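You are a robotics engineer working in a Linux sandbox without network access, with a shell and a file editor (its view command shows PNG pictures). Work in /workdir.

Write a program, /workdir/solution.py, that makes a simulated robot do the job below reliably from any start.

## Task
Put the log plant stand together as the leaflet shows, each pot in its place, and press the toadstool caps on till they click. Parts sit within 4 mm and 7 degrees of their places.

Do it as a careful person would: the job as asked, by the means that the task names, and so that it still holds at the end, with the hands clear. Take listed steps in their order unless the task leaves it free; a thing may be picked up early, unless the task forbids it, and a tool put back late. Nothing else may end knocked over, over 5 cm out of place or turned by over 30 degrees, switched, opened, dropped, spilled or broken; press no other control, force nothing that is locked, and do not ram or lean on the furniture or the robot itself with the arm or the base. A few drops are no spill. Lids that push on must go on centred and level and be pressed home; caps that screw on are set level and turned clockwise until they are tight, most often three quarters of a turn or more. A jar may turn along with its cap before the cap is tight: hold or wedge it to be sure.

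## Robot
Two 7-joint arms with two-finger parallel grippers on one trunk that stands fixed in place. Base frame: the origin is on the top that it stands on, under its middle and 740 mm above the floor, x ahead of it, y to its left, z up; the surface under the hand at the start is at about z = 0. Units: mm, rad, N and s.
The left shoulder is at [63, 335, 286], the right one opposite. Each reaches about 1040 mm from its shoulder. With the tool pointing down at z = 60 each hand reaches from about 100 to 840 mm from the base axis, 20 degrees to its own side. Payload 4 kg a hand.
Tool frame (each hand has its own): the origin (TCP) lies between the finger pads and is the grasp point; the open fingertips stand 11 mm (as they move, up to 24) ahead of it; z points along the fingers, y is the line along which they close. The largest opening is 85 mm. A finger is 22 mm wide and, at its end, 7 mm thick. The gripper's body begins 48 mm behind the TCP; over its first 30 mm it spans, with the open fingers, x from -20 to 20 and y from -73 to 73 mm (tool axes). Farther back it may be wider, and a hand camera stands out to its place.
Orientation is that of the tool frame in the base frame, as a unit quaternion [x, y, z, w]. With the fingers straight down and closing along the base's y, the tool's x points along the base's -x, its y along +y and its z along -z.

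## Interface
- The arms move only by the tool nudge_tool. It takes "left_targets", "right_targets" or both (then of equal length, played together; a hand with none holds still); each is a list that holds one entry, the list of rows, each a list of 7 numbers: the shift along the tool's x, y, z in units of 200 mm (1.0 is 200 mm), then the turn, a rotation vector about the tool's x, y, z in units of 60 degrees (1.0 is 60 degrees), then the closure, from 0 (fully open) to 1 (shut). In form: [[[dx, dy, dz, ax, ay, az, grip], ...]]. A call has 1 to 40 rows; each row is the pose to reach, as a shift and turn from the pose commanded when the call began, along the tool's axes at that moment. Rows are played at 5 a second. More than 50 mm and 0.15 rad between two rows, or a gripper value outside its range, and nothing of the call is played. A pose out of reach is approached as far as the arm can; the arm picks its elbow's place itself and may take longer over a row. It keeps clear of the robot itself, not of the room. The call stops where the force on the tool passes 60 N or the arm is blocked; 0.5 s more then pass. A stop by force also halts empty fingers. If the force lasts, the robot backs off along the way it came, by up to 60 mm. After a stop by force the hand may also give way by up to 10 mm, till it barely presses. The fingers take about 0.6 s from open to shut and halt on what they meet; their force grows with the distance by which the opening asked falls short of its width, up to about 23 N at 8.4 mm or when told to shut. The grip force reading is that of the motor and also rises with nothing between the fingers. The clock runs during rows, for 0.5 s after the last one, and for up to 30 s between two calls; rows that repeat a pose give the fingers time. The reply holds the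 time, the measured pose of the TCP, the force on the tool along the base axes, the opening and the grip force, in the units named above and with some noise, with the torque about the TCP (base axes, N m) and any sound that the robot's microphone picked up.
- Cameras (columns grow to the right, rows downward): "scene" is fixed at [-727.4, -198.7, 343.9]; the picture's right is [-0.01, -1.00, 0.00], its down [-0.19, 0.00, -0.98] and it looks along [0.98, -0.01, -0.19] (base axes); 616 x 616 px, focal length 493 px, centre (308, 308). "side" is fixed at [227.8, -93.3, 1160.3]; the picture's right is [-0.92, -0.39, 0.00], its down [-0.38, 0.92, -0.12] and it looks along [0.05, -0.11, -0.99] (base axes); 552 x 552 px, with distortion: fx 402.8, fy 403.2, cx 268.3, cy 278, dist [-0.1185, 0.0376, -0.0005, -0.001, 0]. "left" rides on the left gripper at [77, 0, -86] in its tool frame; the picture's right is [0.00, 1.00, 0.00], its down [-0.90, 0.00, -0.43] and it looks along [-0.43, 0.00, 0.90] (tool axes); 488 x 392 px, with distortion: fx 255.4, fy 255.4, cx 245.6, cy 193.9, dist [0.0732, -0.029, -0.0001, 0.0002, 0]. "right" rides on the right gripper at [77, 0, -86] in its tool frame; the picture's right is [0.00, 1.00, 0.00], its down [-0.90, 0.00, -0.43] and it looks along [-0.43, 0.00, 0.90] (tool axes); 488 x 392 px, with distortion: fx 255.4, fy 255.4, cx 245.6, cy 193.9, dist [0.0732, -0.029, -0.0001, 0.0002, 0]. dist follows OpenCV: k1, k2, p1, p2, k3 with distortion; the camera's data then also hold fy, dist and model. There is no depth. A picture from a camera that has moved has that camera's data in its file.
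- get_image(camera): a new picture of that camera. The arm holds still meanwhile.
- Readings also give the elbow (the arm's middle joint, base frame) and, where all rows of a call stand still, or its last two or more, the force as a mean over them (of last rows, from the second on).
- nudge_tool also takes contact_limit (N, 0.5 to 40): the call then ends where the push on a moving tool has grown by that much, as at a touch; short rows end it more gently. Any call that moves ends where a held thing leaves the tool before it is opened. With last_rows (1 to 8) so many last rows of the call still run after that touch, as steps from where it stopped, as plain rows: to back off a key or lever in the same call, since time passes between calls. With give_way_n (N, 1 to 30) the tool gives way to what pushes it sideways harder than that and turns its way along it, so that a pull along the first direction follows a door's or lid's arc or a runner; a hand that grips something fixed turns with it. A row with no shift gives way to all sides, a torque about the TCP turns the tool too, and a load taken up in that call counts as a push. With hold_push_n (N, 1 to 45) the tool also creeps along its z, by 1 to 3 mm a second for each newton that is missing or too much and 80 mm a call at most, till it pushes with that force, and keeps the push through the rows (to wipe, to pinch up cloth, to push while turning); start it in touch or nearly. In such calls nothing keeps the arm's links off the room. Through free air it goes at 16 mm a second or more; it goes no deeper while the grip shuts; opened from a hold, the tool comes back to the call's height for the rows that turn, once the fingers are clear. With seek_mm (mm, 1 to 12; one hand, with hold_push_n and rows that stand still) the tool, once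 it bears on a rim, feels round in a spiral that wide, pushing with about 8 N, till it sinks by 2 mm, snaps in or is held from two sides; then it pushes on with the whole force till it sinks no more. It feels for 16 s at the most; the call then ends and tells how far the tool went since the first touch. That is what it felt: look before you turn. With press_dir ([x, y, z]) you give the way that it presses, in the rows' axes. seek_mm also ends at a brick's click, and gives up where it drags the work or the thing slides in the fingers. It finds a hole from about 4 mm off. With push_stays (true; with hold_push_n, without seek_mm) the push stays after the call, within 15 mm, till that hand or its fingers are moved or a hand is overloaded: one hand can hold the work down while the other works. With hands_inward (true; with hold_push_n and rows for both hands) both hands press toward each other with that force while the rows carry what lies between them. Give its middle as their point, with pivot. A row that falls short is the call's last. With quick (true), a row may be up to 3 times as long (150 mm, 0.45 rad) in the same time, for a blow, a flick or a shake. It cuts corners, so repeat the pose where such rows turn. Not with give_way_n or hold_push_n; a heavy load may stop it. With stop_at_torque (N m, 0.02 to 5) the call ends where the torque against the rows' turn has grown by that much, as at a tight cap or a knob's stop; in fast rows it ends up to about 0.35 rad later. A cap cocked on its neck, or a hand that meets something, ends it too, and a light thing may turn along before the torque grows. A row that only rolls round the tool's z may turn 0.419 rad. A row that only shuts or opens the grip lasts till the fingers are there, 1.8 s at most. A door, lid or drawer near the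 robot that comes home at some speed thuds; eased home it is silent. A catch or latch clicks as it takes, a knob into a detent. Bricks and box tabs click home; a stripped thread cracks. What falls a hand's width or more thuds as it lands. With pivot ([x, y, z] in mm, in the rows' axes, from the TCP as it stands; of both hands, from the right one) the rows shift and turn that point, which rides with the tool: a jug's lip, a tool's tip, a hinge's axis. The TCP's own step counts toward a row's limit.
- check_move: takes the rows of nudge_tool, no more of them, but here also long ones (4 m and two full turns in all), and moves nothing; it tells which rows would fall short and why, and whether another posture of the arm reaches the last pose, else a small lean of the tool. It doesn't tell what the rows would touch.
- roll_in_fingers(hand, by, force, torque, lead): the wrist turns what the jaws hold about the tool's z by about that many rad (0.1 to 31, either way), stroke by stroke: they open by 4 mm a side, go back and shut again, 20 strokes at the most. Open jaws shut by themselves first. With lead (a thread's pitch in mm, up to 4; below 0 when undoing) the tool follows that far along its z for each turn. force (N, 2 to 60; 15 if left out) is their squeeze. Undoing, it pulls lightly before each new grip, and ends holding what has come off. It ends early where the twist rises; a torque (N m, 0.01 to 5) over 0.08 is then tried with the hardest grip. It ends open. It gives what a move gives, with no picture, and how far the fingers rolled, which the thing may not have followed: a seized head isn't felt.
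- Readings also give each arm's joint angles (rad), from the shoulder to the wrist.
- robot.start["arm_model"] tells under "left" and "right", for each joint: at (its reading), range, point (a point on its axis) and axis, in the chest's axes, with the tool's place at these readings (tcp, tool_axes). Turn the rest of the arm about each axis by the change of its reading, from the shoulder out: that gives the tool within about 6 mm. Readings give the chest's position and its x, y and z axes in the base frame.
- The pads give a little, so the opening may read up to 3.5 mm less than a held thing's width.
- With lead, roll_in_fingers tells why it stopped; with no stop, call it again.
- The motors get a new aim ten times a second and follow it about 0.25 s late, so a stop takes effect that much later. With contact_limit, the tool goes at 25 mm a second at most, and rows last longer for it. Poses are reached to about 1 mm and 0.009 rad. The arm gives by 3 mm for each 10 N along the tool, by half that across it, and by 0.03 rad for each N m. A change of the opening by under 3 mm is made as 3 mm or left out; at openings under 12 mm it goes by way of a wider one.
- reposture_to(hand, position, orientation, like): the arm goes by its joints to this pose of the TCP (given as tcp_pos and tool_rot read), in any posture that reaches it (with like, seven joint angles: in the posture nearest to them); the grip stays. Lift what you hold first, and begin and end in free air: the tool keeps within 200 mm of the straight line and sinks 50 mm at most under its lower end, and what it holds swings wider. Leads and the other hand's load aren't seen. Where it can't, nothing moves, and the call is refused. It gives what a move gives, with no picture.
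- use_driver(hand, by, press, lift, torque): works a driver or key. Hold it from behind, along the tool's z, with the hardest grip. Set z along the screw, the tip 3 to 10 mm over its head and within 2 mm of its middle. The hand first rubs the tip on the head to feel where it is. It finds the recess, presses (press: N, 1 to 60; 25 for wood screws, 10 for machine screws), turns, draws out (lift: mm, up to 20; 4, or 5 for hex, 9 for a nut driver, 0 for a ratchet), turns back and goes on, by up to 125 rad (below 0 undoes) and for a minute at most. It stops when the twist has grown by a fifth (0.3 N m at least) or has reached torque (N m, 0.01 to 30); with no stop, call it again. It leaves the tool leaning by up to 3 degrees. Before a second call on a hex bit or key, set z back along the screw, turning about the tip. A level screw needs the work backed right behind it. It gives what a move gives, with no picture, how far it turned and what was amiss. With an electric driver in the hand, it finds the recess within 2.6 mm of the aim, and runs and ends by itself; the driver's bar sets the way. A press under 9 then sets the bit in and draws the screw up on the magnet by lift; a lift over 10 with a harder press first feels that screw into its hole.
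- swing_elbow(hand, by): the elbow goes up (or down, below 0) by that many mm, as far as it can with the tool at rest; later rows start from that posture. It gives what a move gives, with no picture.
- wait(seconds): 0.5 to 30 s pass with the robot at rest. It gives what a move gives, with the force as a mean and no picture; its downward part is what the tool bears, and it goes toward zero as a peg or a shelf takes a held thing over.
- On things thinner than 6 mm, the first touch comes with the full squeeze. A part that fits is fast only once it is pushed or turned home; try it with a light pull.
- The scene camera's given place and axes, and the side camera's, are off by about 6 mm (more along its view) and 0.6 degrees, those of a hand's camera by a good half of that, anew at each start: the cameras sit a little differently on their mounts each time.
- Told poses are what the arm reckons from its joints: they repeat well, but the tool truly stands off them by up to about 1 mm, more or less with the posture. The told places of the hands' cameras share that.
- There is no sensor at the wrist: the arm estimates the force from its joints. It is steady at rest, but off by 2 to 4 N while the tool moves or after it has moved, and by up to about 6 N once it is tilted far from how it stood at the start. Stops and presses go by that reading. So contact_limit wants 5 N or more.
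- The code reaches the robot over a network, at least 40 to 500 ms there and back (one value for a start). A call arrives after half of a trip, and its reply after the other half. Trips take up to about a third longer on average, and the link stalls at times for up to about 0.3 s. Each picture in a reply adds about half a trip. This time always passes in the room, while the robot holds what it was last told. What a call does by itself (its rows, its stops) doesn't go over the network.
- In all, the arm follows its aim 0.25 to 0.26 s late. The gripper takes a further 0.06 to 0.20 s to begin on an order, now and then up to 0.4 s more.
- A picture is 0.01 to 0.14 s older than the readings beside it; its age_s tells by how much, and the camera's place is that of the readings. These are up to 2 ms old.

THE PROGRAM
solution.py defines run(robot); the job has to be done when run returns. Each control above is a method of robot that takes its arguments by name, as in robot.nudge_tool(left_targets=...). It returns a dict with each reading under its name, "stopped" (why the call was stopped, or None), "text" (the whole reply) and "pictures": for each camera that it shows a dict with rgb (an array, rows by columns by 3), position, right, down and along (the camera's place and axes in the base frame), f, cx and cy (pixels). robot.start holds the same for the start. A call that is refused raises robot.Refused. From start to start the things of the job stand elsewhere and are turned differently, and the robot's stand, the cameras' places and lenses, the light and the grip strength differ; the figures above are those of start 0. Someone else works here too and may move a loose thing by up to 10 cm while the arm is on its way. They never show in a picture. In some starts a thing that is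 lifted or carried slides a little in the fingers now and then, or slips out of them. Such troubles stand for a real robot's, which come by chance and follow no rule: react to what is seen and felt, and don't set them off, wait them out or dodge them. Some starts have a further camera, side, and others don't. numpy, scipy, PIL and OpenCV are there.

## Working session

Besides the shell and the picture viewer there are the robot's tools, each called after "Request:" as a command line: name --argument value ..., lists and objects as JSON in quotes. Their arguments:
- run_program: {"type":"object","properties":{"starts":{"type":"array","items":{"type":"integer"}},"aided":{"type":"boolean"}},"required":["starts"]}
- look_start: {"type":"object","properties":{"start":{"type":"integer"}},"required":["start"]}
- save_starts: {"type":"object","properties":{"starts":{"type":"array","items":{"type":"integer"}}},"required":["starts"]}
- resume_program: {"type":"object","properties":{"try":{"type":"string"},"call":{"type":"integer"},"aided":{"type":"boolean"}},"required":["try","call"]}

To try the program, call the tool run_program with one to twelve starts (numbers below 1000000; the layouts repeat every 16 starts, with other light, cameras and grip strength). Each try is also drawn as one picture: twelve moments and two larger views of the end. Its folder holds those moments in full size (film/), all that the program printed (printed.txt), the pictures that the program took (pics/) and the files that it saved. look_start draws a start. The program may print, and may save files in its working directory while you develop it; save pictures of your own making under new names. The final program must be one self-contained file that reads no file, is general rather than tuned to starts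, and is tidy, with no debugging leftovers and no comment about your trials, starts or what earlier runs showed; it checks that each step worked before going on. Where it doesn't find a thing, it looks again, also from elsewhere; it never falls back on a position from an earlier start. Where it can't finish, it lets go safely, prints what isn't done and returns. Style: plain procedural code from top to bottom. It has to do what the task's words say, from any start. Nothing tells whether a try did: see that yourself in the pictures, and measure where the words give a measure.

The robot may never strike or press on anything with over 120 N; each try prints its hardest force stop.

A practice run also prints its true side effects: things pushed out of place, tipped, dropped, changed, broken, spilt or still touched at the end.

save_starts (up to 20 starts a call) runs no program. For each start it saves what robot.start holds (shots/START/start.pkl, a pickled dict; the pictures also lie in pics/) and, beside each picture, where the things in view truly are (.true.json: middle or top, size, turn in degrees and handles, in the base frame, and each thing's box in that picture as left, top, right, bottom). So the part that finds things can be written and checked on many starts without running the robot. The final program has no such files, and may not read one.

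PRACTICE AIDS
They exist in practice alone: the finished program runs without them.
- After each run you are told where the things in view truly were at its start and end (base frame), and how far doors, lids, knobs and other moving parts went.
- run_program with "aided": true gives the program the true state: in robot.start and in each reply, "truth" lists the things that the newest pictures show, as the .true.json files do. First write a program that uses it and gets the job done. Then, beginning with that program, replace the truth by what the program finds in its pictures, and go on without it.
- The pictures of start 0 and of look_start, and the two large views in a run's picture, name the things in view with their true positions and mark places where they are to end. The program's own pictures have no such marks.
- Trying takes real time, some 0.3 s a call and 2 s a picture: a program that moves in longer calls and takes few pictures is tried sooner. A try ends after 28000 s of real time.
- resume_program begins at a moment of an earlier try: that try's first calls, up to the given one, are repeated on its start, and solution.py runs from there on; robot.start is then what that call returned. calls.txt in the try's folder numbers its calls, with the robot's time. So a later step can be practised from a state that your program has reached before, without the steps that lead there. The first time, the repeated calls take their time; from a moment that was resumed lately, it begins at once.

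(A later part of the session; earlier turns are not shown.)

```bash
cd /workdir; cat src/p0_head.py src/p1_arm.py
```

```text
"""Puts the log plant stand together as its leaflet shows.

The hand cameras find the leaflet, the slab and the loose parts. Each part is then fetched by the hand that
reaches it best, measured in the fingers, felt onto its peg, pressed home and checked. Units: mm, rad, N.
"""
from types import SimpleNamespace

import cv2
import numpy as np
from scipy.interpolate import CubicSpline
from scipy.spatial.transform import Rotation

HANDS = ("left", "right")
UP = np.array([0.0, 0.0, 1.0])
YAWS = np.radians(np.arange(0, 360, 15))
HEIGHTS = np.array([0, 15, 35, 60, 90, 125, 165, 210])
TILTS = np.radians([0, 15, -15, 30, -30, 45, -45, 60, 75])
MOST_TRIES = 14
BODY_MARGIN = 6
TRAVEL_MARGIN = 22
GENTLY = dict(step=5, contact_limit=10)
ANY_WAY = np.diag([4, 4, 4, 0.15, 0.15, 0])[:5]
JOINT_WEIGHTS = np.array([1, 1.2, 0.8, 1, 0.6, 0.7, 0.4])

# In the tool's frame: where the camera sits, and the middle of the view that the fingers leave free.
CAMERA_AT = np.array([77.0, 0.0, -86.0])
FREE_SIGHT = np.array([-0.2, 0.0, 0.98])


def log_profile(height):
    return [(6.5, 0, "hole"), (18.5, 0, "tan"), (16.7, height + 0.4, "bark"), (6, height + 0.4, "tan"),
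            (6, height + 8.3, "tan"), (0, height + 8.3, "tan")]


def pot_profile(colour):
    return [(16, 0, colour), (20, 25, colour), (22, 26, colour), (22, 38, colour), (18.8, 38, colour),
            (18.5, 36.5, "soil"), (11, 37, "soil"), (15, 44, "leaf"), (8, 48, "leaf"), (0, 49, "leaf")]


# The kit. A profile runs from the middle of a part's foot to its top: radius, height and colour up to there.
# width is what the jaws read on the part, grip how high above its foot the fingertips end, and socket how far it
# sinks onto its seat. rests gives the tilts at which it can rest, each with the merit of a fit beyond doubt.
LOG = dict(radius=18.5, width=35, socket=16, rests={0: 1.4, 91: 1.15})
POT = dict(radius=22.5, height=50, width=43.5, grip=22, socket=8, rests={0: 0.9, 78: 0.8})
SHAPES = {
    "stalk": dict(radius=11, height=44, width=21, grip=3, socket=16, rests={0: 0.65, 97: 0.7}, profile=[
        (10.2, 0, "cream"), (11.2, 6, "cream"), (10, 13, "cream"), (8, 24, "cream"), (7.4, 36.4, "cream"),
        (3.5, 36.4, "cream"), (3.5, 43.6, "cream"), (0, 43.6, "cream")]),
    "cap": dict(radius=19.5, height=20, width=38, grip=1, socket=8, rests={0: 1.2, 90: 1.2, 180: 1}, profile=[
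        (3.8, 0, "hole"), (17, 0, "cream"), (19.6, 2.5, "cream"), (19.8, 3.7, "red"), (19, 7.5, "red"), (17, 12, "red"),
        (13.4, 16.3, "red"), (8.6, 19, "red"), (0, 20, "red")]),
    "short log": dict(LOG, height=49, grip=14, profile=log_profile(40)),
    "medium log": dict(LOG, height=84, grip=45, profile=log_profile(75)),
    "tall log": dict(LOG, height=119, grip=80, profile=log_profile(110)),
    "saucer": dict(radius=29.5, height=22, width=57.5, grip=3, socket=9, rests={0: 1.5, 90: 1.3, 180: 1.8}, profile=[
        (6.5, 0, "hole"), (29, 0, "tan"), (28.7, 22.4, "bark"), (20, 22.4, "tan"), (18.5, 14, "tan"), (0, 14, "tan")]),
    "blue pot": dict(POT, profile=pot_profile("blue")),
    "white pot": dict(POT, rests={0: 0.6, 78: 0.55}, profile=pot_profile("white")),
    "orange pot": dict(POT, profile=pot_profile("orange")),
}

# The slab in its own frame: where its pale wood meets the bark (every 10 degrees), its leaf and its pegs.
SLAB_RADII = [111.6, 113.7, 111.7, 105.5, 98.9, 93.9, 90.9, 87.7, 83.9, 82.6, 84.6, 89.2, 94.1, 98.0, 102.4, 107.9,
              113.0, 115.3, 112.5, 107.9, 103.7, 100.0, 95.6, 90.4, 86.2, 84.4, 84.2, 84.0, 83.0, 83.2, 86.2, 88.4,
              93.6, 98.1, 101.7, 107.1]
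SLAB_LEAF = (32, -67)
SLAB_TOP = 27.0
PEGS = {"left": (-85.7, -25.5), "right": (70.3, -43.8), "short": (-4.6, -44.2), "medium": (48.2, 30.6), "tall": (-45.1, 38.1)}

# Spots on the bench from above which all of it is seen: along the wall from the leaflet, and out from the wall.
SURVEY_SPOTS = np.array([(0, -420), (-300, -300), (-430, -420), (-300, -540), (0, -600), (300, -540), (450, -420), (300, -300)])

# The leaflet's drawings, by which it is told: middle and half sizes across and up its sloping face, and darkness.
DRAWINGS = [(-150, 196, 46, 25, 1), (-48, 189, 46, 25, 0.5), (51, 186, 46, 25, 0.5), (152, 175, 46, 25, 0.5),
            (146, 212, 9, 26, 1), (-151, 38, 39, 22, 0.55), (-158, 78, 10, 30, 0.7), (-49, 37, 37, 20, 0.5),
            (-55, 78, 9, 30, 0.7), (51, 48, 46, 25, 1), (44, 92, 13, 38, 1.2), (75, 80, 10, 20, 1),
            (152, 70, 44, 34, 1.1), (-70, 292, 130, 12, 0.6)]

# Colours as against the table top: hue in degrees, the range of saturation and that of log brightness.
COLOURS = {
    "tan": (61, 0.25, 0.55, -0.9, 1), "bark": (54, 0.25, 0.55, -3, -0.85), "red": (30, 0.65, 1.8, -3, 1),
    "cream": (70, 0.08, 0.15, -1, 1), "blue": (-115, 0.12, 0.8, -3, 1), "orange": (41, 0.3, 0.78, -3, 1),
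    "white": (75, -0.06, 0.05, -1.1, 1), "soil": (95, 0, 0.3, -3, -0.9), "leaf": (145, 0.22, 0.6, -3, 1),
    "moss": (115, 0.3, 0.9, -3, 1), "hole": (70, -0.06, 0.2, -3, -0.35),
}

# The leaflet's steps in their order: the part, the peg over which it goes, and its foot's height there.
STEPS = [
    ("stalk", "left", 27), ("stalk", "right", 27),
    ("cap", "left", 63), ("cap", "right", 63),
    ("short log", "short", 27), ("medium log", "medium", 27), ("tall log", "tall", 27),
    ("saucer", "short", 67), ("saucer", "medium", 102), ("saucer", "tall", 137),
    ("blue pot", "short", 81), ("white pot", "medium", 116), ("orange pot", "tall", 151),
]


# ---------------------------------------------------------------- geometry

def unit(v):
    return v / np.maximum(np.linalg.norm(v, axis=-1, keepdims=True), 1e-9)


def about_z(angle):
    return Rotation.from_rotvec(np.multiply.outer(angle, UP)).as_matrix()


def tool_down(yaw, tilt=0.0):
    """The tool's axes, fingers down, turned by yaw and leant by tilt about the line of closing."""
    lean = Rotation.from_rotvec(np.multiply.outer(tilt, [0.0, 1.0, 0.0])).as_matrix()
    return about_z(yaw) @ np.diag([-1.0, 1.0, -1.0]) @ lean


def on_table(pose, xy, z=0.0):
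    """Points given in the frame of a thing that stands at pose (x, y, yaw), in the base frame."""
    xy = np.asarray(xy, float)
    c, s = np.cos(pose[2]), np.sin(pose[2])
    x, y = pose[0] + c * xy[..., 0] - s * xy[..., 1], pose[1] + s * xy[..., 0] + c * xy[..., 1]
    return np.stack([x, y, np.broadcast_to(z, x.shape)], -1)


def in_frame(pose, points):
    return (points - [pose[0], pose[1], 0.0]) @ about_z(pose[2])


def tip_ahead(gap):
    """How far the fingertips stand ahead of the TCP at this opening."""
    return min(24.0, 11 + np.sqrt(57.15 ** 2 - (gap / 2 - 5) ** 2) - 43.1)


# ---------------------------------------------------------------- the arms' kinematics

def make_arm(start, hand):
    model = start["arm_model"][hand]
    origin, chest = np.array(start["chest position"]), np.array(start["chest axes"]).T
    axes = unit(np.array(model["axis"]) @ chest.T)
    cross = np.array([np.cross(np.eye(3), a) for a in axes])
    arm = SimpleNamespace(
        hand=hand, at=np.array(model["at"]), low=np.array(model["range"])[:, 0], high=np.array(model["range"])[:, 1],
        points=np.array(model["point"]) @ chest.T + origin, axes=axes, cross=cross, cross2=cross @ cross,
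        tcp=chest @ model["tcp"] + origin, tool=Rotation.from_matrix(chest @ np.array(model["tool_axes"]).T).as_matrix(),
        closure=0.0, held=None, errand=None, clear_z=0.0, bumps=[], mount=np.zeros(6), white=np.full(3, 160.0))
    tcp, tool, points, axes = (a[0] for a in forward(arm, np.zeros(7)))
    arm.signs = np.sign([axes[j, 1 if j % 2 else 2] for j in range(7)])
    arm.stretched = tool
    arm.shoulder = np.array([*points[0, :2], points[1, 2]])
    arm.lengths = np.diff([points[1, 2], points[3, 2], points[5, 2], tcp[2]])
    return arm


def forward(arm, q):
    """For each row of joint angles: the TCP, the tool's axes, and a point on each joint and its axis."""
    turn = np.atleast_2d(q) - arm.at
    n = len(turn)
    rot, shift = np.tile(np.eye(3), (n, 1, 1)), np.zeros((n, 3))
    points, axes = np.empty((n, 7, 3)), np.empty((n, 7, 3))
    for j in range(7):
        points[:, j], axes[:, j] = rot @ arm.points[j] + shift, rot @ arm.axes[j]
        angle = turn[:, j, None, None]
        rot = rot @ (np.eye(3) + np.sin(angle) * arm.cross[j] + (1 - np.cos(angle)) * arm.cross2[j])
        shift = points[:, j] - rot @ arm.points[j]
    return rot @ arm.tcp + shift, rot @ arm.tool, points, axes


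def follow(arm, q, position, tool, rounds=4):
    """The joint angles with which the arm gets from q to a pose nearby, and whether it gets there."""
    q = np.array(np.atleast_2d(q), float)
    for _ in range(rounds):
        tcp, rot, points, axes = forward(arm, q)
        miss = np.hstack([(position - tcp) / 300, Rotation.from_matrix(tool @ rot.transpose(0, 2, 1)).as_rotvec()])
        jac = np.concatenate([np.cross(axes, tcp[:, None] - points) / 300, axes], 2)
        step = (jac @ np.linalg.solve(jac.transpose(0, 2, 1) @ jac + 1e-4 * np.eye(6), miss[..., None]))[..., 0]
        q += step / np.maximum(1, np.abs(step).max(1, keepdims=True) / 0.4)
    return q, np.linalg.norm(miss, axis=1) < 0.003


def joint_room(arm, q):
    return np.minimum(q - arm.low, arm.high - q).min(-1)


def bearing(arm, q):
    """How straight down the tool points and how straight up the elbow stands, as cosines."""
    _, tool, points, _ = forward(arm, q)
    line = points[:, 5] - points[:, 1]
    return -tool[:, 2, 2], np.sum(unit(np.cross(line, points[:, 3] - points[:, 1])) * unit(np.cross(line, UP)), 1)


def postures(arm, positions, tools, swivels=np.radians([0, -20, 20, -40, 40, -62, 62])):
    """Postures for these poses, with the elbow swung to several places; gives them and their poses' numbers."""
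    upper, fore, hand = arm.lengths
    which = np.repeat(np.arange(len(positions)), len(swivels))
    swivel = np.tile(swivels, len(positions))[:, None]
    line = positions[which] - hand * tools[which, :, 2] - arm.shoulder
    span = np.linalg.norm(line, axis=1, keepdims=True)
    near = (span[:, 0] > 235) & (span[:, 0] < upper + fore - 8)
    which, swivel, line, span = which[near], swivel[near], unit(line[near]), span[near]
    if not len(which):
        return np.zeros((0, 7)), which
    above = unit(UP - line * line[:, 2:])
    along = (upper ** 2 - fore ** 2 + span ** 2) / (2 * span)
    elbow = along * line + np.sqrt(upper ** 2 - along ** 2) * (np.cos(swivel) * above + np.sin(swivel) * np.cross(line, above))
    z, onward = unit(elbow), unit(line * span - elbow)
    bend = arm.signs[3] * np.arccos(np.sum(z * onward, 1))
    y = arm.signs[3] * unit(np.cross(z, onward))
    upper_axes = np.stack([np.cross(y, z), y, z], -1)
    fore_axes = upper_axes @ Rotation.from_rotvec(np.outer(bend, [0, 1, 0])).as_matrix()
    wrist_axes = fore_axes.transpose(0, 2, 1) @ tools[which] @ arm.stretched.T
    q = np.column_stack([zyz_angles(upper_axes), bend, zyz_angles(wrist_axes)])
    for j in (0, 4):
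        twin = q.copy()
        twin[:, j:j + 3] = twin[:, j:j + 3] * [1, -1, 1] + [np.pi, 0, np.pi]
        q, which = np.vstack([q, twin]), np.tile(which, 2)
    q, reached = follow(arm, q * arm.signs, positions[which], tools[which], 5)
    q = (q + np.pi) % (2 * np.pi) - np.pi
    good = reached & (joint_room(arm, q) > 0.06)
    return q[good], which[good]


def zyz_angles(rot):
    return np.column_stack([np.arctan2(rot[:, 1, 2], rot[:, 0, 2]), np.arccos(np.clip(rot[:, 2, 2], -1, 1)),
                            np.arctan2(rot[:, 2, 1], -rot[:, 2, 0])])


# ---------------------------------------------------------------- clearances

def hand_balls(gap, held=None):
    """Balls (x, y, z, radius, in the tool's frame) that fill the hand and what it holds."""
    tip, y = tip_ahead(gap), gap / 2
    side = [(x, y + 3.5, tip - back, 4) for x in (-7, 0, 7) for back in (4, 12)]
    side += [(x, y + 7, tip - back, 7) for x in (-5, 5) for back in (22, 34)]
    for x in (-5, 5):
        side += [(x, y + 17, tip - 52, 16), (x, y / 2 + 36, tip / 2 - 69, 16), (x, 46 + y / 4, -86, 16)]
    side += [(0, 14, -71, 23), (58, 28, -152, 21)]
    balls = side + [(x, -y, z, r) for x, y, z, r in side]
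    balls += [(0, 0, -105, 42), (0, 0, -137, 42), (0, 0, -175, 45), (0, 0, -215, 45),
              (85, 0, -97, 21), (52, 0, -108, 13), (62, 0, -152, 21)]
    return np.array(balls + ([] if held is None else part_balls(held)), float)


def part_balls(part):
    shape = SHAPES[part.kind]
    size = min(shape["radius"], shape["height"] / 2)
    layer = [np.zeros(3)] if size == shape["radius"] else circle(part.axis, shape["radius"] - size, 8)
    heights = np.linspace(size, shape["height"] - size, int(shape["height"] / size) - 1)
    return [(*(part.foot + z * part.axis + out), size) for z in heights for out in layer]


def circle(axis, radius, count):
    a = unit(np.cross(axis, [1.0, 0.0, 0.0] if abs(axis[0]) < 0.7 else [0.0, 1.0, 0.0]))
    angles = np.arange(count)[:, None] * 2 * np.pi / count
    return radius * (np.cos(angles) * a + np.sin(angles) * np.cross(axis, a))


def link_balls(points):
    """Centres and radii of the balls that fill an arm from its shoulder to its wrist."""
    shoulder, elbow, wrist, flange = points[:, 1], points[:, 3], points[:, 5], points[:, 6]
    centres = [shoulder + t * (elbow - shoulder) for t in np.linspace(0, 1, 8)]
    centres += [elbow + t * (wrist - elbow) for t in np.linspace(0, 1, 7)[1:]] + [wrist + 0.3 * (flange - wrist)]
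    return np.stack(centres, 1), np.array([72, 66, 56, 52, 52, 56, 66, 72, 66, 54, 48, 48, 58, 64, 56.0])


def to_cylinder(points, foot, axis, radius, height):
    offset = points - foot
    along = offset @ axis
    out = np.sqrt(np.maximum(np.sum(offset * offset, -1) - along ** 2, 0)) - radius
    over = np.maximum(along - height, -along)
    return np.hypot(np.maximum(out, 0), np.maximum(over, 0)) + np.minimum(np.maximum(out, over), 0)


def to_box(points, low, high):
    out = np.maximum(np.array(low) - points, points - np.array(high))
    return np.linalg.norm(np.maximum(out, 0), axis=-1) + np.minimum(out.max(-1), 0)


def to_mast(points):
    return np.minimum.reduce([
        to_cylinder(points, np.zeros(3), UP, 50, 72), to_box(points, (-122, -30, 70), (74, 30, 97)),
        to_cylinder(points, np.array([-5.0, 0, 95]), unit(np.array([-0.25, 0, 1])), 19, 800),
        to_box(points, (-270, -70, 810), (-110, 70, 970))])


def to_leaflet(job, points):
    x, y, z = np.moveaxis(in_frame(job.leaflet, points), -1, 0)
    return np.hypot(np.maximum(np.abs(x) - 211, 0), np.maximum(np.maximum(0.5 * z - 0.866 * (y + 101), z - 267), -1e-9))


def to_slab(job, points):
    x, y, z = np.moveaxis(in_frame(job.slab, points), -1, 0)
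    out = (np.hypot(x / 121, y / 92) - 1) * 92
    return np.hypot(np.maximum(out, 0), np.maximum(z - SLAB_TOP, 0)) + np.minimum(np.maximum(out, z - SLAB_TOP), 0)


def to_room(job, points):
    """How far these points are from the walls, the cupboard, the far end of the bench, the leaflet and the mast."""
    x, y, z = np.moveaxis(in_frame(job.wall, points), -1, 0)
    return np.minimum.reduce([-y - job.wall_doubt * (np.abs(x) + 250), 740 - x, y + 1250, 1050 - z, np.maximum(230 - x, y + 890),
                              np.maximum(x + 800, z - 290), to_leaflet(job, points), to_mast(points)])


def to_part(points, part):
    return to_cylinder(points, part.foot, part.axis, SHAPES[part.kind]["radius"], SHAPES[part.kind]["height"])


def to_work(job, points, but=()):
    """How far these points are from the slab, its pegs and the parts."""
    gap = np.full(points.shape[:-1], 200.0)
    low = points[..., 2] < 340
    near = points[low]
    gaps = [gap[low]] + [to_part(near, part) for part in job.parts if not any(part is b for b in but)]
    if job.slab is not None:
        gaps += [to_cylinder(near, on_table(job.slab, peg, SLAB_TOP), UP, 6, 15) for peg in PEGS.values()]
        if not any(job.slab is b for b in but):
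            gaps.append(to_slab(job, near))
    gap[low] = np.minimum.reduce(gaps)
    return gap


def to_robot(job, points):
    return np.minimum.reduce([to_cylinder(points, arm.shoulder * [1, 1, 0], UP, 52, 290) for arm in job.arms.values()])


def hand_clearance(job, positions, tools, balls, floor, but=()):
    """The least distance between the hand and its surroundings, down to the floor's height, at each of these poses."""
    centres = positions[:, None] + balls[:, :3] @ tools.transpose(0, 2, 1)
    fixed = np.minimum(to_robot(job, centres), to_room(job, centres)) - BODY_MARGIN
    return (np.minimum.reduce([to_work(job, centres, but), fixed, centres[..., 2] - floor]) - balls[:, 3]).min(1)


def arm_balls(arm, q, balls):
    """Centres and radii of the links' balls, followed by those of the hand's larger balls."""
    tcp, tool, points, _ = forward(arm, q)
    links, radii = link_balls(points)
    big = balls[balls[:, 3] > 9]
    return np.concatenate([links, tcp[:, None] + big[:, :3] @ tool.transpose(0, 2, 1)], 1), np.append(radii, big[:, 3])


def other_arm(job, arm):
    return job.arms[HANDS[arm.hand == "left"]]


def arms_apart(arm, q, balls, other):
    return ball_gap(*arm_balls(arm, q, balls), *arm_balls(other, other.q, hand_balls(other.gap, other.held)))


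def arm_clearance(job, arm, q, balls, alone=False):
    """The least distance of the arm's links from the room, and of arm and hand from the rest of the robot.

    With alone, the other arm counts only up to its shoulder, as it can make way."""
    centres, radii = arm_balls(arm, q, balls)
    links = centres[:, 2:15]
    room = np.minimum.reduce([to_room(job, links), to_work(job, links), links[..., 2] - job.floor + 35])
    room = (room - radii[2:15]).min(1) - 12
    own = ball_gap(centres[:, 13:], radii[13:], centres[:, :4], radii[:4]) - BODY_MARGIN
    other = other_arm(job, arm)
    if alone:
        across = ball_gap(centres, radii, other.shoulder + [[[0, 0, 0], [0, 0, 120], [0, 0, 240]]], np.array([85, 85, 70]))
    else:
        across = arms_apart(arm, q, balls, other)
    return np.minimum.reduce([room, own, across - 20])


def ball_gap(centres, radii, others, other_radii):
    square = np.sum(centres ** 2, -1)[..., None] + np.sum(others ** 2, -1)[:, None] - 2 * centres @ others.transpose(0, 2, 1)
    return (np.sqrt(np.maximum(square, 0)) - radii[:, None] - other_radii).min((1, 2))


def clearance(job, arm, q, balls, alone=False):
    tcp, tool, _, _ = forward(arm, q)
    return np.minimum(hand_clearance(job, tcp, tool, balls, job.floor), arm_clearance(job, arm, q, balls, alone))
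```

```bash
cd /workdir; cat src/p2_move.py src/p4_plan.py
```

```text
# ---------------------------------------------------------------- moving

class Setback(Exception):
    """A step did not go as planned; the text says how."""


def take_readings(job, reply):
    for hand, arm in job.arms.items():
        arm.q = np.array(reply[hand + "_joint angles"])
        arm.position = np.array(reply[hand + "_tcp_pos"])
        arm.rot = Rotation.from_quat(reply[hand + "_tool_rot"]).as_matrix()
        arm.force = np.array(reply[hand + "_ft_force"])
        arm.gap = reply[hand + "_finger_gap"]
    return listen(job, reply)


def listen(job, reply):
    job.clicks += any(line.startswith("heard") and "snap" in line for line in reply["text"].splitlines())
    return reply


def rows_to(arm, position, tool, closure, step=40.0):
    shift = arm.aim_rot.T @ (position - arm.aim)
    turn = Rotation.from_matrix(arm.aim_rot.T @ tool).as_rotvec()
    count = int(min(40, np.ceil(max(1, np.linalg.norm(shift) / step, np.linalg.norm(turn) / 0.12))))
    return [[*map(float, np.append(shift / 200, turn / np.radians(60)) * k / count), closure] for k in range(1, count + 1)]


def slide(job, arm, position=None, tool=None, closure=None, step=40.0, dwell=0, **options):
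    """Moves the tool in a straight line. With options the robot may end it elsewhere."""
    position = arm.aim if position is None else position
    tool = arm.aim_rot if tool is None else tool
    arm.closure = arm.closure if closure is None else float(closure)
    rows = rows_to(arm, position, tool, arm.closure, step)
    rows += [rows[-1]] * min(dwell, 40 - len(rows))
    reply = take_readings(job, job.robot.nudge_tool(**{arm.hand + "_targets": [rows]}, **options))
    ended_elsewhere = reply["stopped"] or "out of reach" in reply["text"] or "hold_push_n" in options
    arm.aim, arm.aim_rot = (arm.position, arm.rot) if ended_elsewhere else (position, tool)
    return reply


def move(job, arm, position, tool=None, **options):
    """A straight move that has to arrive, with whatever the hand holds."""
    reply = slide(job, arm, position, tool, **options)
    if has_lost(arm) or "left the tool" in reply["text"] or np.linalg.norm(arm.position - position) > 4:
        raise Setback(reply["stopped"] or "the %s hand did not get where it was sent" % arm.hand)


def rise(job, arm):
    move(job, arm, np.append(arm.aim[:2], max(arm.clear_z, arm.aim[2])))


def has_lost(arm):
    return arm.held is not None and arm.gap < SHAPES[arm.held.kind]["width"] / 3


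def closure_for(gap):
    return float(np.clip(1 - gap / 85, 0, 1))


def between(a, b, step):
    return a + np.linspace(0, 1, 3 + int(np.abs(b - a).sum() / step))[:, None] * (b - a)


def get_on(free, a, b):
    """The last free posture on each of the straight ways from a to b, and whether that is the way's end."""
    a, b = np.broadcast_arrays(np.atleast_2d(a), b)
    count = np.ceil(np.abs(b - a).sum(1) / 0.06) + 1
    done, going = np.zeros(len(a)), np.arange(len(a))
    while len(going):
        shares = np.minimum((done[going, None] + np.arange(1, 13)) / count[going, None], 1)
        q = a[going, None] + shares[..., None] * (b - a)[going, None]
        steps = np.cumprod(free(q.reshape(-1, 7)).reshape(-1, 12), 1).sum(1)
        done[going] += steps
        going = going[(steps == 12) & (done[going] < count[going])]
    return a + np.minimum(done / count, 1)[:, None] * (b - a), done >= count


def find_path(job, arm, goal, alone=False):
    """Postures from the present one to the goal, between which the arm can go straight by its joints.

    Routes are grown from both ends till they meet: first upward, then ever farther afield and less upright.
    The elbow stays up, as the robot takes other postures than those asked for where it is not."""
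    balls = hand_balls(arm.gap, arm.held)
    ends = np.array([arm.q, goal])
    tcp, tool, _, _ = forward(arm, ends)
    end_gaps = np.minimum(clearance(job, arm, ends, balls, alone), TRAVEL_MARGIN)
    if end_gaps[1] < -3:
        return None
    least_down, least_up = np.minimum([0.72, 0.4], np.min(bearing(arm, ends), 1) - 0.05)

    def free(q):
        from_ends = np.abs(q[:, None] - ends).max(-1)
        needed = np.minimum((end_gaps - 3 + 40 * from_ends).min(1), TRAVEL_MARGIN)
        down, up = bearing(arm, q)
        untried = np.all([joint_distance(q, bump) > 0.4 * joint_distance(arm.q, bump).clip(0, 2) for bump in arm.bumps], 0)
        return (clearance(job, arm, q, balls, alone) >= needed) & (down >= least_down) & (up >= least_up) & untried

    if get_on(free, *ends)[1][0]:
        return [goal]
    trees = [[[end]] for end in ends]
    for turn in range(70):
        side = turn % 2
        own, others = (np.array([route[-1] for route in tree]) for tree in (trees[side], trees[1 - side]))
        if turn < 2:
            aims = follow(arm, own[[0] * 4], tcp[side] + np.outer([40, 80, 130, 190], UP), tool[side], 6)[0]
        else:
            a, b = (heads[job.random.integers(len(heads), size=12)] for heads in (own, others))
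            aims = job.random.normal(a + job.random.random((12, 1)) * (b - a), min(0.08 * turn, 1))
            least_down -= 0.15 * (turn > 5)
        aims = np.clip(aims, arm.low + 0.08, arm.high - 0.08)
        starts = joint_distance(aims[:, None], own).argmin(1)
        grown, arrived = get_on(free, own[starts], aims)
        grown = np.where(arrived[:, None], grown, 0.7 * grown + 0.3 * own[starts])
        meets = joint_distance(grown[:, None], others).argmin(1)
        answers, met = get_on(free, others[meets], grown)
        routes = [trees[side][i] + [q] + trees[1 - side][k][::-1] for i, q, k in zip(starts[met], grown[met], meets[met])]
        if routes:
            route = min(routes, key=lambda route: joint_distance(np.array(route[1:]), route[:-1]).sum())
            return shortened(free, shortened(free, route[::1 if side else -1])[::-1])[1:]
        trees[side] += [trees[side][i] + [q] for i, q in zip(starts, grown) if joint_distance(q, own[i]) > 0.03]
        trees[1 - side] += [trees[1 - side][k] + [q] for k, q in zip(meets, answers) if joint_distance(q, others[k]) > 0.1]
    return None


def shortened(free, route):
    """The route with its corners cut."""
    stops = np.vstack([np.linspace(a, b, 4)[1:] for a, b in zip(route, route[1:])])
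    short, ahead = [route[0]], 0
    while ahead < len(stops):
        ahead += 1 + np.flatnonzero(get_on(free, short[-1], stops[ahead:])[1]).max(initial=0)
        short.append(stops[ahead - 1])
    return short


def travel(job, arm, goal, then=()):
    """Takes the arm to a posture, if there is a way. The other arm makes way for that and for the postures that follow."""
    for _ in range(3):
        path = find_path(job, arm, goal, alone=True)
        if path is None:
            break
        way = np.vstack([between(a, b, 0.5) for a, b in zip([arm.q] + path, path)] + list(then))
        make_way(job, arm, way)
        gaps = arms_apart(arm, way, hand_balls(arm.gap, arm.held), other_arm(job, arm))
        if gaps.min() < 55:
            path = find_path(job, arm, goal) if gaps[-1] > 20 else None
        if path is None:
            break
        if run_path(job, arm, path):
            return True
    return False


def reposture(job, arm, q):
    """Sends the arm to a posture; gives the reply, or None if the robot finds no way there."""
    tcp, tool = (a[0] for a in forward(arm, q)[:2])
    try:
        reply = job.robot.reposture_to(hand=arm.hand, position=tcp.tolist(), like=q.tolist(),
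                                       orientation=Rotation.from_matrix(tool).as_quat().tolist())
    except job.robot.Refused:
        return None
    take_readings(job, reply)
    arm.aim, arm.aim_rot = (arm.position, arm.rot) if reply["stopped"] else (tcp, tool)
    return reply


def run_path(job, arm, path):
    """Takes the arm along a path in short legs; tells whether the robot kept to it. From a bump it goes back."""
    arm.clear_z, leg = 0.0, job.random.uniform(0.6, 0.75)
    for a, b in zip([arm.q] + path, path):
        for q in np.linspace(a, b, 2 + int(np.abs(b - a).max() / leg))[1:]:
            before, reply = arm.q, reposture(job, arm, q)
            if reply is None:
                return False
            if has_lost(arm) or "left the tool" in reply["text"]:
                raise Setback("the part left the %s hand" % arm.hand)
            if reply["stopped"]:
                arm.bumps.append(arm.q)
                reposture(job, arm, before)
                raise Setback(reply["stopped"])
            if np.abs(arm.q - q).max() > 0.6 or np.linalg.norm(np.diff(forward(arm, [arm.q, q])[2][:, 3], axis=0)) > 45:
                return False
    return True


def joint_distance(a, b):
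    return np.linalg.norm((a - b) * JOINT_WEIGHTS, axis=-1)


def make_way(job, arm, way):
    """Moves the idle arm aside if it would hamper the other in these postures."""
    idle = other_arm(job, arm)
    busy, radii = arm_balls(arm, way, hand_balls(arm.gap, arm.held))
    balls = hand_balls(idle.gap, idle.held)

    def room_left(q):
        centres = arm_balls(idle, q, balls)
        return np.min([ball_gap(*centres, one[None], radii) for one in busy], 0)

    now = room_left(idle.q)[0]
    if now > 65:
        return
    side, yaw, reach = (a.ravel() for a in np.meshgrid(np.radians(np.arange(0, 360, 20)), YAWS[::6], [260, 380]))
    positions = idle.shoulder * [1, 1, 0] + np.column_stack([reach * np.cos(side), reach * np.sin(side), 0 * side + 380])
    q = postures(idle, positions, tool_down(side + yaw), np.radians([0, -30, 30]))[0]
    q = q[np.argsort(joint_distance(q, idle.q))][:900]
    q = q[(clearance(job, idle, q, balls) > TRAVEL_MARGIN) & (joint_room(idle, q) > 0.25)]
    gaps = room_left(q)
    cost = joint_distance(q, idle.q) - np.minimum(gaps, 160) / 50 + np.maximum(70 - gaps, 0) / 4
    for i in np.argsort(cost)[:12:3]:
        path = find_path(job, idle, q[i]) if gaps[i] > now + 5 else None
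        if path is not None and run_path(job, idle, path):
            break


def bring_camera(job, arms, spots, tools, height):
    """Brings a hand's camera to the handiest of these views: of a spot, from a height, with the tool so turned."""
    sights = tools @ FREE_SIGHT
    eyes = spots + sights * ((height - spots[..., 2]) / sights[:, 2])[:, None]
    options = []
    for arm in arms:
        q, _ = postures(arm, eyes - tools @ CAMERA_AT, tools)
        q = q[np.argsort(joint_distance(q, arm.q))][:400]
        if len(q):
            gaps = clearance(job, arm, q, hand_balls(arm.gap, arm.held), alone=True)
            cost = joint_distance(q, arm.q) + 3 * np.maximum(0.3 - joint_room(arm, q), 0) - np.minimum(gaps, 40) / 40
            options += [(cost[i], arm, q[i]) for i in np.flatnonzero(gaps > 15)]
    for _, arm, goal in sorted(options, key=lambda option: option[0])[:12:4]:
        if travel(job, arm, goal):
            return arm
    return None


# ---------------------------------------------------------------- choosing grips

def open_gap(kind):
    return SHAPES[kind]["width"] + 14


def pad_reach(cosine):
    """How far a fingertip reaches past the point that it pinches, along a line at this cosine to the finger."""
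    return 6 * np.abs(cosine) + 11 * np.sqrt(np.maximum(1 - cosine ** 2, 0))


def over_floor(gap, positions, tools, floor):
    """These TCP positions, raised where the fingertips, at this opening, would touch the floor."""
    down = -tools[..., 2, 2]
    lowest = floor + 1 + pad_reach(down) + (tip_ahead(gap) - 6) * down
    return positions + np.maximum(lowest - positions[..., 2], 0)[..., None] * UP


def floor_of(part):
    return part.foot[2] - foot_height(part.kind, part.axis)


def grip_positions(part, tools):
    """Where the TCP stands when the fingers, turned like this, hold the part."""
    shape, fingers = SHAPES[part.kind], tools[..., 2]
    pinch = part.foot + (shape["grip"] + pad_reach(fingers @ part.axis))[..., None] * part.axis
    return over_floor(shape["width"], pinch - (tip_ahead(shape["width"]) - 6) * fingers, tools, floor_of(part))


def set_positions(held, places, tools):
    """Where the TCP stands when the held part rests on these places."""
    feet = places + foot_height(held.kind, tools.reshape(-1, 3, 3)[0] @ held.axis) * UP
    return over_floor(SHAPES[held.kind]["width"], feet - tools @ held.foot, tools, places[..., 2])


def in_hand(part, position, tool):
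    """The part in the tool's frame; the jaws turn it square to their line of closing."""
    return make_part(part.kind, (part.foot - position) @ tool, unit(part.axis @ tool * [1, 0, 1]))


def held_part(arm):
    return make_part(arm.held.kind, arm.position + arm.rot @ arm.held.foot, arm.rot @ arm.held.axis)


def righting_tilt(axis):
    """The tool's tilt that stands a part with this axis in the hand upright, or the nearest, and what then lacks."""
    wanted = np.arctan2(axis[..., 0], -axis[..., 2])
    tilt = np.clip(wanted, TILTS.min(), TILTS.max())
    return tilt, np.abs(wanted - tilt)


def approaches(job, arm, positions, tools, balls, held_balls, part):
    """Ways straight down to these poses at a part: each has its postures at the top and the bottom, and a cost."""
    but = [part, job.slab] if to_slab(job, positions[0] * [1, 1, 0]) < 0 else [part]
    both = np.vstack([balls, held_balls])
    gaps = np.array([hand_clearance(job, positions + h * UP, tools, balls if h < 90 else both, -100, but) for h in HEIGHTS])
    gaps[0, hand_clearance(job, positions, tools, balls, 0, [part]) < -1.5] = -1
    least = np.minimum.accumulate(gaps)
    best = np.argmax(np.minimum(gaps, 18) - HEIGHTS[:, None] / 40 - 100 * (least <= 0) - 500 * (HEIGHTS[:, None] < 90), 0)
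    lifts, gaps = HEIGHTS[best], least[best, np.arange(len(best))]
    sight = positions[:, None] + np.linspace(0.35, 0.8, 4)[:, None] * (tools @ CAMERA_AT)[:, None]
    hidden = to_work(job, sight, but).min(1) < 8
    usable = np.flatnonzero(gaps > 0)
    tops, which = postures(arm, positions[usable] + lifts[usable, None] * UP, tools[usable])
    which = usable[which]
    q, gap, room = tops, gaps[which], joint_room(arm, tops)
    for share in (1, 0.66, 0.33, -0.05):
        if not len(q):
            break
        q, reached = follow(arm, q, positions[which] + share * lifts[which, None] * UP, tools[which], 3)
        room = np.minimum(room, joint_room(arm, q))
        gap = np.minimum(gap, arm_clearance(job, arm, q, both, alone=True))
        good = reached & (room > 0.07) & (gap > 0) & (np.abs(q[:, 3]) > 0.3)
        q, tops, which, gap, room = q[good], tops[good], which[good], gap[good], room[good]
    cost = 6 * np.exp(-gap / 7) + 10 * np.maximum(0.3 - room, 0) + lifts[which] / 150 + 3 * hidden[which]
    cost += job.unease * job.random.random(len(positions))[which]
    return [SimpleNamespace(arm=arm, part=part, top=tops[k], bottom=q[k], position=positions[i], tool=tools[i], lift=lifts[i], cost=cost[k])
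            for k, i in enumerate(which)]


def ways_to_take(job, arm, part, tilt):
    tools = tool_down(YAWS + np.arctan2(part.axis[1], part.axis[0]), tilt)
    tools = tools[np.abs(tools[:, :, 1] @ part.axis) < 0.27]
    positions = grip_positions(part, tools)
    holding = hand_balls(SHAPES[part.kind]["width"], in_hand(part, positions[0], tools[0]))
    return approaches(job, arm, positions, tools, hand_balls(open_gap(part.kind)), holding, part)


def ways_to_set(job, arm, held, places, part=None, righted=1.0):
    """Ways to stand the held part on one of these places, with the tool leant by this share of what rights the part."""
    tools = tool_down(np.tile(YAWS, len(places)), righted * righting_tilt(held.axis)[0])
    positions = set_positions(held, np.repeat(places, len(YAWS), 0), tools)
    holding = hand_balls(SHAPES[held.kind]["width"], held)
    return approaches(job, arm, positions, tools, hand_balls(open_gap(held.kind)), holding, part)


def total_cost(way):
    return way.cost + 0.7 * joint_distance(way.top, way.arm.q)


def plan_grips(job, parts, seat=None):
    """Ways to take one of these parts so that the same hand can stand it on the seat, or else on the table."""
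    plans = []
    for tilt in TILTS if seat is None else TILTS[:5]:
        if seat is not None and plans and min(map(total_cost, plans)) < 4 + 4 * abs(tilt):
            break
        for part in parts:
            for arm in job.arms.values():
                takes = ways_to_take(job, arm, part, tilt)
                if takes and seat is not None:
                    puts = ways_to_set(job, arm, in_hand(part, takes[0].position, takes[0].tool), seat[None], part)
                    tops, costs = np.array([put.top for put in puts]), np.array([put.cost for put in puts])
                    takes = takes if puts else []
                for take in takes:
                    put_tilt, lacking = righting_tilt(part.axis @ take.tool)
                    take.cost += 2 * (abs(tilt) + tilt ** 2 + put_tilt ** 4) + 25 * lacking
                    take.cost += 0 if seat is None else (joint_distance(take.top, tops) + costs).min()
                plans += takes
    return plans


def ways_to_press(job, cap):
    """Ways to bring shut fingertips down on a cap."""
    ways = []
    for tilt in TILTS[:7]:
        tools = tool_down(YAWS, tilt)
        positions = cap.foot + (SHAPES["cap"]["height"] + 7 * abs(np.sin(tilt))) * UP - tip_ahead(0) * tools[:, :, 2]
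        for arm in job.arms.values():
            ways += approaches(job, arm, positions, tools, hand_balls(0), hand_balls(0), cap)
        if ways:
            break
    return ways


def ways_to_push(job, part, yaws, tilts):
    """Ways to set shut fingertips beside a part, each with a stroke that pushes it out to where it has more room."""
    own, shut, middle = np.array(part_balls(part)), hand_balls(0), middle_of(part)
    but = [part, job.slab] if floor_of(part) > SLAB_TOP / 2 else [part]
    ways = []
    for yaw, heading in zip(YAWS, ring(len(YAWS))):
        centres = own[:, :3] + np.outer([0, 10, 20, 35, 55], heading)[:, None]
        room = (np.minimum.reduce([to_work(job, centres, but), to_room(job, centres), to_robot(job, centres)]) - own[:, 3]).min(1)
        if room.min() < min(room[0], 5) - 2.5:
            continue
        tools = tool_down(yaw + np.repeat(yaws, len(tilts)), np.tile(tilts, len(yaws)))
        behind = np.max((middle - own[:, :3]) @ heading + own[:, 3]) + 19
        tips = middle * [1, 1, 0] - behind * heading
        positions = over_floor(0, tips - (tip_ahead(0) - 6) * tools[:, :, 2], tools, floor_of(part) + 2)
        stroke = 65 * heading
        clear = np.min([hand_clearance(job, positions + t * stroke, tools, shut, 0, but) for t in (0.25, 0.5, 0.75, 1)], 0) > 0
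        for arm in job.arms.values() if clear.any() else ():
            for way in approaches(job, arm, positions[clear], tools[clear], shut, shut, None):
                way.stroke, way.cost = stroke, way.cost - min(room[-1], 45) / 3
                ways.append(way)
    return [way for way in sorted(ways, key=total_cost)[:100] if can_slide(job, way.arm, way.bottom, way.position + way.stroke, way.tool)]


def can_slide(job, arm, q, position, tool):
    q, reached = follow(arm, q, position, tool, 6)
    return reached[0] and joint_room(arm, q)[0] > 0.05 and arm_clearance(job, arm, q, hand_balls(0), alone=True)[0] > 0


def gets_hemmed_in(job, part):
    """Whether the stand, once built up to this part's turn, would leave the fingers no good way to it."""
    turn = max(step for step, (kind, _, _) in enumerate(STEPS) if kind == part.kind)
    later = SimpleNamespace(**vars(job))
    later.parts, later.unease = [make_part(STEPS[step][0], seat_of(job, step)) for step in range(turn)], 0
    ways = (way for tilt in TILTS[:7] for arm in job.arms.values() for way in ways_to_take(later, arm, part, tilt))
    return to_slab(job, part.foot) < 170 and not any(way.cost < 6 for way in ways)


def free_places(job):
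    """Some places on the table that are near the slab and well clear of everything."""
    cells = table_cells(job, 30, 480, -650) + 10 * UP
    room = np.minimum.reduce([to_work(job, cells), to_room(job, cells) - 40, to_robot(job, cells) - 50])
    worth = np.minimum(room, 130) - 0.25 * np.linalg.norm(cells[:, :2] - job.slab[:2], axis=1) + job.random.normal(0, 25, len(cells))
    return cells[np.argsort(np.where(room > 65, -worth, 1000 - room))[:16]] * [1, 1, 0]
```

```bash
cd /workdir; cat src/p6_job.py
```

```text
# ---------------------------------------------------------------- handling the parts

def go_over(job, ways, gap=None):
    """Takes an arm to the top of the best of these ways that it can get to, and gives that way; else None."""
    ways = sorted(ways, key=total_cost)
    for _ in range(5):
        if not ways:
            break
        way = ways[0]
        if gap is not None and abs(way.arm.gap - gap) > 3:
            slide(job, way.arm, closure=closure_for(gap))
        if travel(job, way.arm, way.top, [way.bottom]):
            way.arm.clear_z = way.position[2] + way.lift
            return way
        ways = [other for other in ways if other.arm is not way.arm or joint_distance(other.top, way.top) > 0.8]
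    return None


def sight(job, arm, part):
    """Makes sure that a loose part is near the hand, and brings its pose up to date; tells whether it is as thought."""
    fit = best_pose(job, part, [look(job, arm.hand)])
    if not is_there(fit):
        raise Setback("the %s is not where it was" % part.kind)
    as_thought = fit.axis @ part.axis > 0.94 and np.linalg.norm(middle_of(fit) - middle_of(part)) < 8
    part.foot, part.axis = fit.foot, fit.axis
    return as_thought


def fit_held(job, arm, view, freedom):
    return fit_part(job, held_part(arm), [view], [np.ones_like(view.free)], freedom)


def take(job, way):
    """Goes down on a part, looking at it on the way, grips it, measures it in the fingers and lifts it."""
    arm, part = way.arm, way.part
    over_part = min(hull_of(part)[:, 2].max() + 36 - way.position[2], way.lift)
    for height, pace in ((over_part, {}), (0, GENTLY), (0, GENTLY)):
        if not sight(job, arm, part):
            return rise(job, arm)
        target = grip_positions(part, way.tool) + height * UP
        if np.linalg.norm(target - arm.aim) > 1.5:
            move(job, arm, target, way.tool, **pace)
    slide(job, arm, closure=1)
    if abs(arm.gap - SHAPES[part.kind]["width"]) > 5:
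        slide(job, arm, closure=closure_for(open_gap(part.kind)))
        raise Setback("the fingers missed the %s" % part.kind)
    forget(job, part)
    arm.held = in_hand(part, arm.position, arm.rot)
    arm.held.foot[1] = 0
    fit = fit_held(job, arm, look(job, arm.hand), resting_freedom(part, 2))
    if fit.edges > 0.25:
        arm.held = in_hand(fit, arm.position, arm.rot)
    rise(job, arm)


def push_clear(job, parts):
    """Pushes one of these parts, which the fingers don't get round, out into the open; tells whether it could."""
    for yaws, tilts in ((YAWS[::6], TILTS[:5]), (YAWS[::2], TILTS[1:8])):
        way = go_over(job, [way for part in parts for way in ways_to_push(job, part, yaws, tilts)], 0)
        if way is not None:
            break
    else:
        return False
    job.stale = True
    move(job, way.arm, way.position + 45 * UP, way.tool)
    move(job, way.arm, way.position, **GENTLY)
    slide(job, way.arm, way.position + way.stroke, step=3, contact_limit=8)
    move(job, way.arm, way.position)
    rise(job, way.arm)
    return True


def fetch(job, step):
    """Takes a part for this step. First, though, what is in the way, has fallen or is badly placed is put elsewhere."""
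    loose = [part for part in job.parts if part.step is None]
    strays = [part for part in loose if to_slab(job, middle_of(part) * [1, 1, 0]) < 0]
    hemmed_in = [part for part in loose if part.kind != STEPS[step][0] and gets_hemmed_in(job, part)]
    wanted = [part for part in loose if part.kind == STEPS[step][0]]
    standing = [part for part in wanted if part.axis[2] > 0.99]
    for parts, errand in ((strays, None), (hemmed_in, None), (standing, step), (wanted, None)):
        way = parts and go_over(job, plan_grips(job, parts, None if errand is None else seat_of(job, errand)),
                                max(open_gap(part.kind) for part in parts))
        if way:
            way.arm.errand = errand
            return take(job, way)
        if errand is None and push_clear(job, parts):
            return
    raise Setback("no hand gets at the %s" % STEPS[step][0])


def check_hold(job, arm, view):
    """Measures how the held part has slid in the fingers; tells whether it is still held as it was taken."""
    if has_lost(arm):
        raise Setback("the %s left the hand" % arm.held.kind)
    slid = fit_held(job, arm, view, [[0, 0, 8, 0, 0, 0]])
    pad = np.array([[*(5 * arm.rot[:, 0]), 0, 0, 0], [*(6 * arm.rot[:, 2]), 0, 0, 0], [0, 0, 0, *(0.15 * arm.rot[:, 1])]])
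    turned = fit_held(job, arm, view, pad)
    best = turned if turned.merit > slid.merit + 0.3 else slid
    if best.edges > 0.25:
        arm.held = in_hand(best, arm.position, arm.rot)
    return best is slid


def release(job, arm):
    slide(job, arm, closure=closure_for(open_gap(arm.held.kind)))
    if arm.gap < SHAPES[arm.held.kind]["width"] + 8:
        take_readings(job, job.robot.wait(seconds=1))
    arm.held = None
    rise(job, arm)


def stands_off(job, arm, step):
    """How far the held part is above its seat."""
    check_hold(job, arm, look(job, arm.hand))
    return held_part(arm).foot[2] - seat_of(job, step)[2]


def seat(job, arm):
    """Carries the held part over its seat, feels it down onto it, lets go and sees that it sits."""
    step, kind = arm.errand, arm.held.kind
    way = None
    if step in open_steps(job) and abs(arm.gap - SHAPES[kind]["width"]) < 5:
        way = go_over(job, ways_to_set(job, arm, arm.held, seat_of(job, step)[None]))
    if way is None:
        arm.errand = None
        return
    for height, doubt in ((SHAPES[kind]["socket"] + 14, 2), (None, 1)):
        view = look(job, arm.hand)
        if not check_hold(job, arm, view) or track_slab(job, [view], doubt) > 8:
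            return rise(job, arm)
        target = set_positions(arm.held, seat_of(job, step), way.tool)
        move(job, arm, np.append(target[:2], arm.aim[2]) if height is None else target + height * UP, way.tool)
    clicks = job.clicks
    slide(job, arm, target - 5 * UP, step=4, contact_limit=6)
    slide(job, arm, np.append(arm.aim[:2], target[2] - 5), step=2, contact_limit=10 if kind == "cap" else 14)
    if stands_off(job, arm, step) > 3.5:
        slide(job, arm, dwell=10, hold_push_n=10, seek_mm=4, press_dir=(-UP @ arm.aim_rot).tolist())
        if stands_off(job, arm, step) > 3.5:
            arm.errand = None
            raise Setback("the %s did not go onto its seat" % kind)
    part = make_part(kind, seat_of(job, step), UP, step)
    job.parts.append(part)
    release(job, arm)
    part.clicked = job.clicks > clicks
    view = look(job, arm.hand)
    track_slab(job, [view], 2)
    if not is_seated(job, part, [view]):
        raise Setback("the %s doesn't seem to sit on its seat" % kind)
    job.unease = 0


def set_down(job, arm):
    """Stands the held part on a free place of the table; if it can't be turned far enough, it topples upright."""
    check_hold(job, arm, look(job, arm.hand))
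    for righted in (1, 1, 0.9, 0.75, 0.4, 0):
        way = go_over(job, ways_to_set(job, arm, arm.held, free_places(job), righted=righted))
        if way is not None:
            break
    else:
        raise Setback("there is no place to set the %s down" % arm.held.kind)
    move(job, arm, way.position + 25 * UP, way.tool)
    slide(job, arm, way.position - 3 * UP, step=3, contact_limit=7)
    if has_lost(arm):
        raise Setback("the %s left the hand" % arm.held.kind)
    part = make_part(arm.held.kind, middle_of(held_part(arm)) * [1, 1, 0])
    job.parts.append(part)
    release(job, arm)
    sight(job, arm, part)


def press(job, cap):
    """Presses a cap with shut fingertips, a little harder each time, till it clicks."""
    way = go_over(job, ways_to_press(job, cap), 0)
    if way is None:
        raise Setback("no hand gets at the cap")
    arm, offset = way.arm, way.position - cap.foot
    move(job, arm, way.position + 25 * UP, way.tool)
    view = look(job, arm.hand)
    if track_slab(job, [view], 1) > 8:
        return rise(job, arm)
    if not is_seated(job, cap, [view]):
        raise Setback("the cap is not on its stalk")
    move(job, arm, cap.foot + offset + 8 * UP, way.tool)
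    clicks, at_rest = job.clicks, arm.force[2]
    slide(job, arm, cap.foot + offset - 3 * UP, step=2, contact_limit=10)
    for _ in range(7):
        if job.clicks > clicks or arm.force[2] - at_rest > 36 or arm.position[2] < (cap.foot + offset)[2] - 7:
            break
        slide(job, arm, arm.aim - 2.5 * UP)
    rise(job, arm)
    cap.clicked, cap.presses = job.clicks > clicks, cap.presses + 1
    job.stale = not cap.clicked and cap.presses == 1


# ---------------------------------------------------------------- the job

def next_step(job):
    """The first of the leaflet's steps that is left and can be done, or None."""
    loose = [part.kind for part in job.parts if part.step is None]
    steps = [step for step in open_steps(job) if STEPS[step][0] in loose]
    steps += [cap.step for cap in job.parts if cap.kind == "cap" and cap.step is not None and not cap.clicked and cap.presses < 3]
    return min((step for step in steps if job.tries[step] < MOST_TRIES), default=None)


def advance(job):
    """Does the next thing that is to be done; False when nothing is left."""
    holder = next((arm for arm in job.arms.values() if arm.held is not None), None)
    step = next_step(job)
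    if not job.ready:
        get_bearings(job)
        job.ready, job.stale, job.unease = True, False, 0
    elif job.stale or (holder is None and step is None and not job.checked):
        take_stock(job)
        job.stale, job.checked = False, holder is None
    elif holder is not None and holder.errand is None:
        set_down(job, holder)
    elif holder is not None:
        job.tries[holder.errand] += 1
        seat(job, holder)
    elif step is not None:
        job.tries[step] += 1
        job.checked = False
        cap = next((part for part in job.parts if part.step == step), None)
        fetch(job, step) if cap is None else press(job, cap)
    else:
        return False
    return True


def recover(job):
    """After a setback: lets things come to rest and takes the hands up and clear."""
    job.stale, job.unease = True, job.unease + 1
    take_readings(job, job.robot.wait(seconds=2))
    for arm in job.arms.values():
        if has_lost(arm):
            arm.held = None
        if arm.clear_z > arm.position[2] + 4:
            slide(job, arm, np.append(arm.aim[:2], arm.clear_z))


def let_go(job, arm):
    """Lowers what a hand still holds till it rests, opens, and goes back up."""
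    arm.clear_z = arm.aim[2]
    for _ in range(3):
        if slide(job, arm, np.append(arm.aim[:2], max(arm.aim[2] - 190, 10)), step=5, contact_limit=7)["stopped"]:
            break
    slide(job, arm, closure=closure_for(open_gap(arm.held.kind)))
    slide(job, arm, np.append(arm.aim[:2], arm.clear_z))


def run(robot):
    job = SimpleNamespace(
        robot=robot, arms={hand: make_arm(robot.start, hand) for hand in HANDS}, random=np.random.default_rng(0),
        models={kind: make_model(shape["profile"]) for kind, shape in SHAPES.items()},
        leaflet=None, wall=None, wall_doubt=0.07, floor=130, slab=None, parts=[],
        ready=False, stale=False, checked=False, unease=0, clicks=0, tries=[0] * len(STEPS))
    take_readings(job, robot.start)
    for arm in job.arms.values():
        arm.aim, arm.aim_rot = arm.position, arm.rot
    for _ in range(150):
        try:
            if job.unease > 15 or not advance(job):
                break
        except Setback as setback:
            print("Setback:", setback)
            recover(job)
    for arm in job.arms.values():
        if arm.held is not None:
            let_go(job, arm)
    done = [part.step for part in job.parts if part.kind != "cap" or part.clicked]
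    undone = ["%s (%s peg)" % STEPS[step][:2] for step in range(len(STEPS)) if step not in done]
    print("Not done: " + ", ".join(undone) if undone else "The plant stand is put together.")
```

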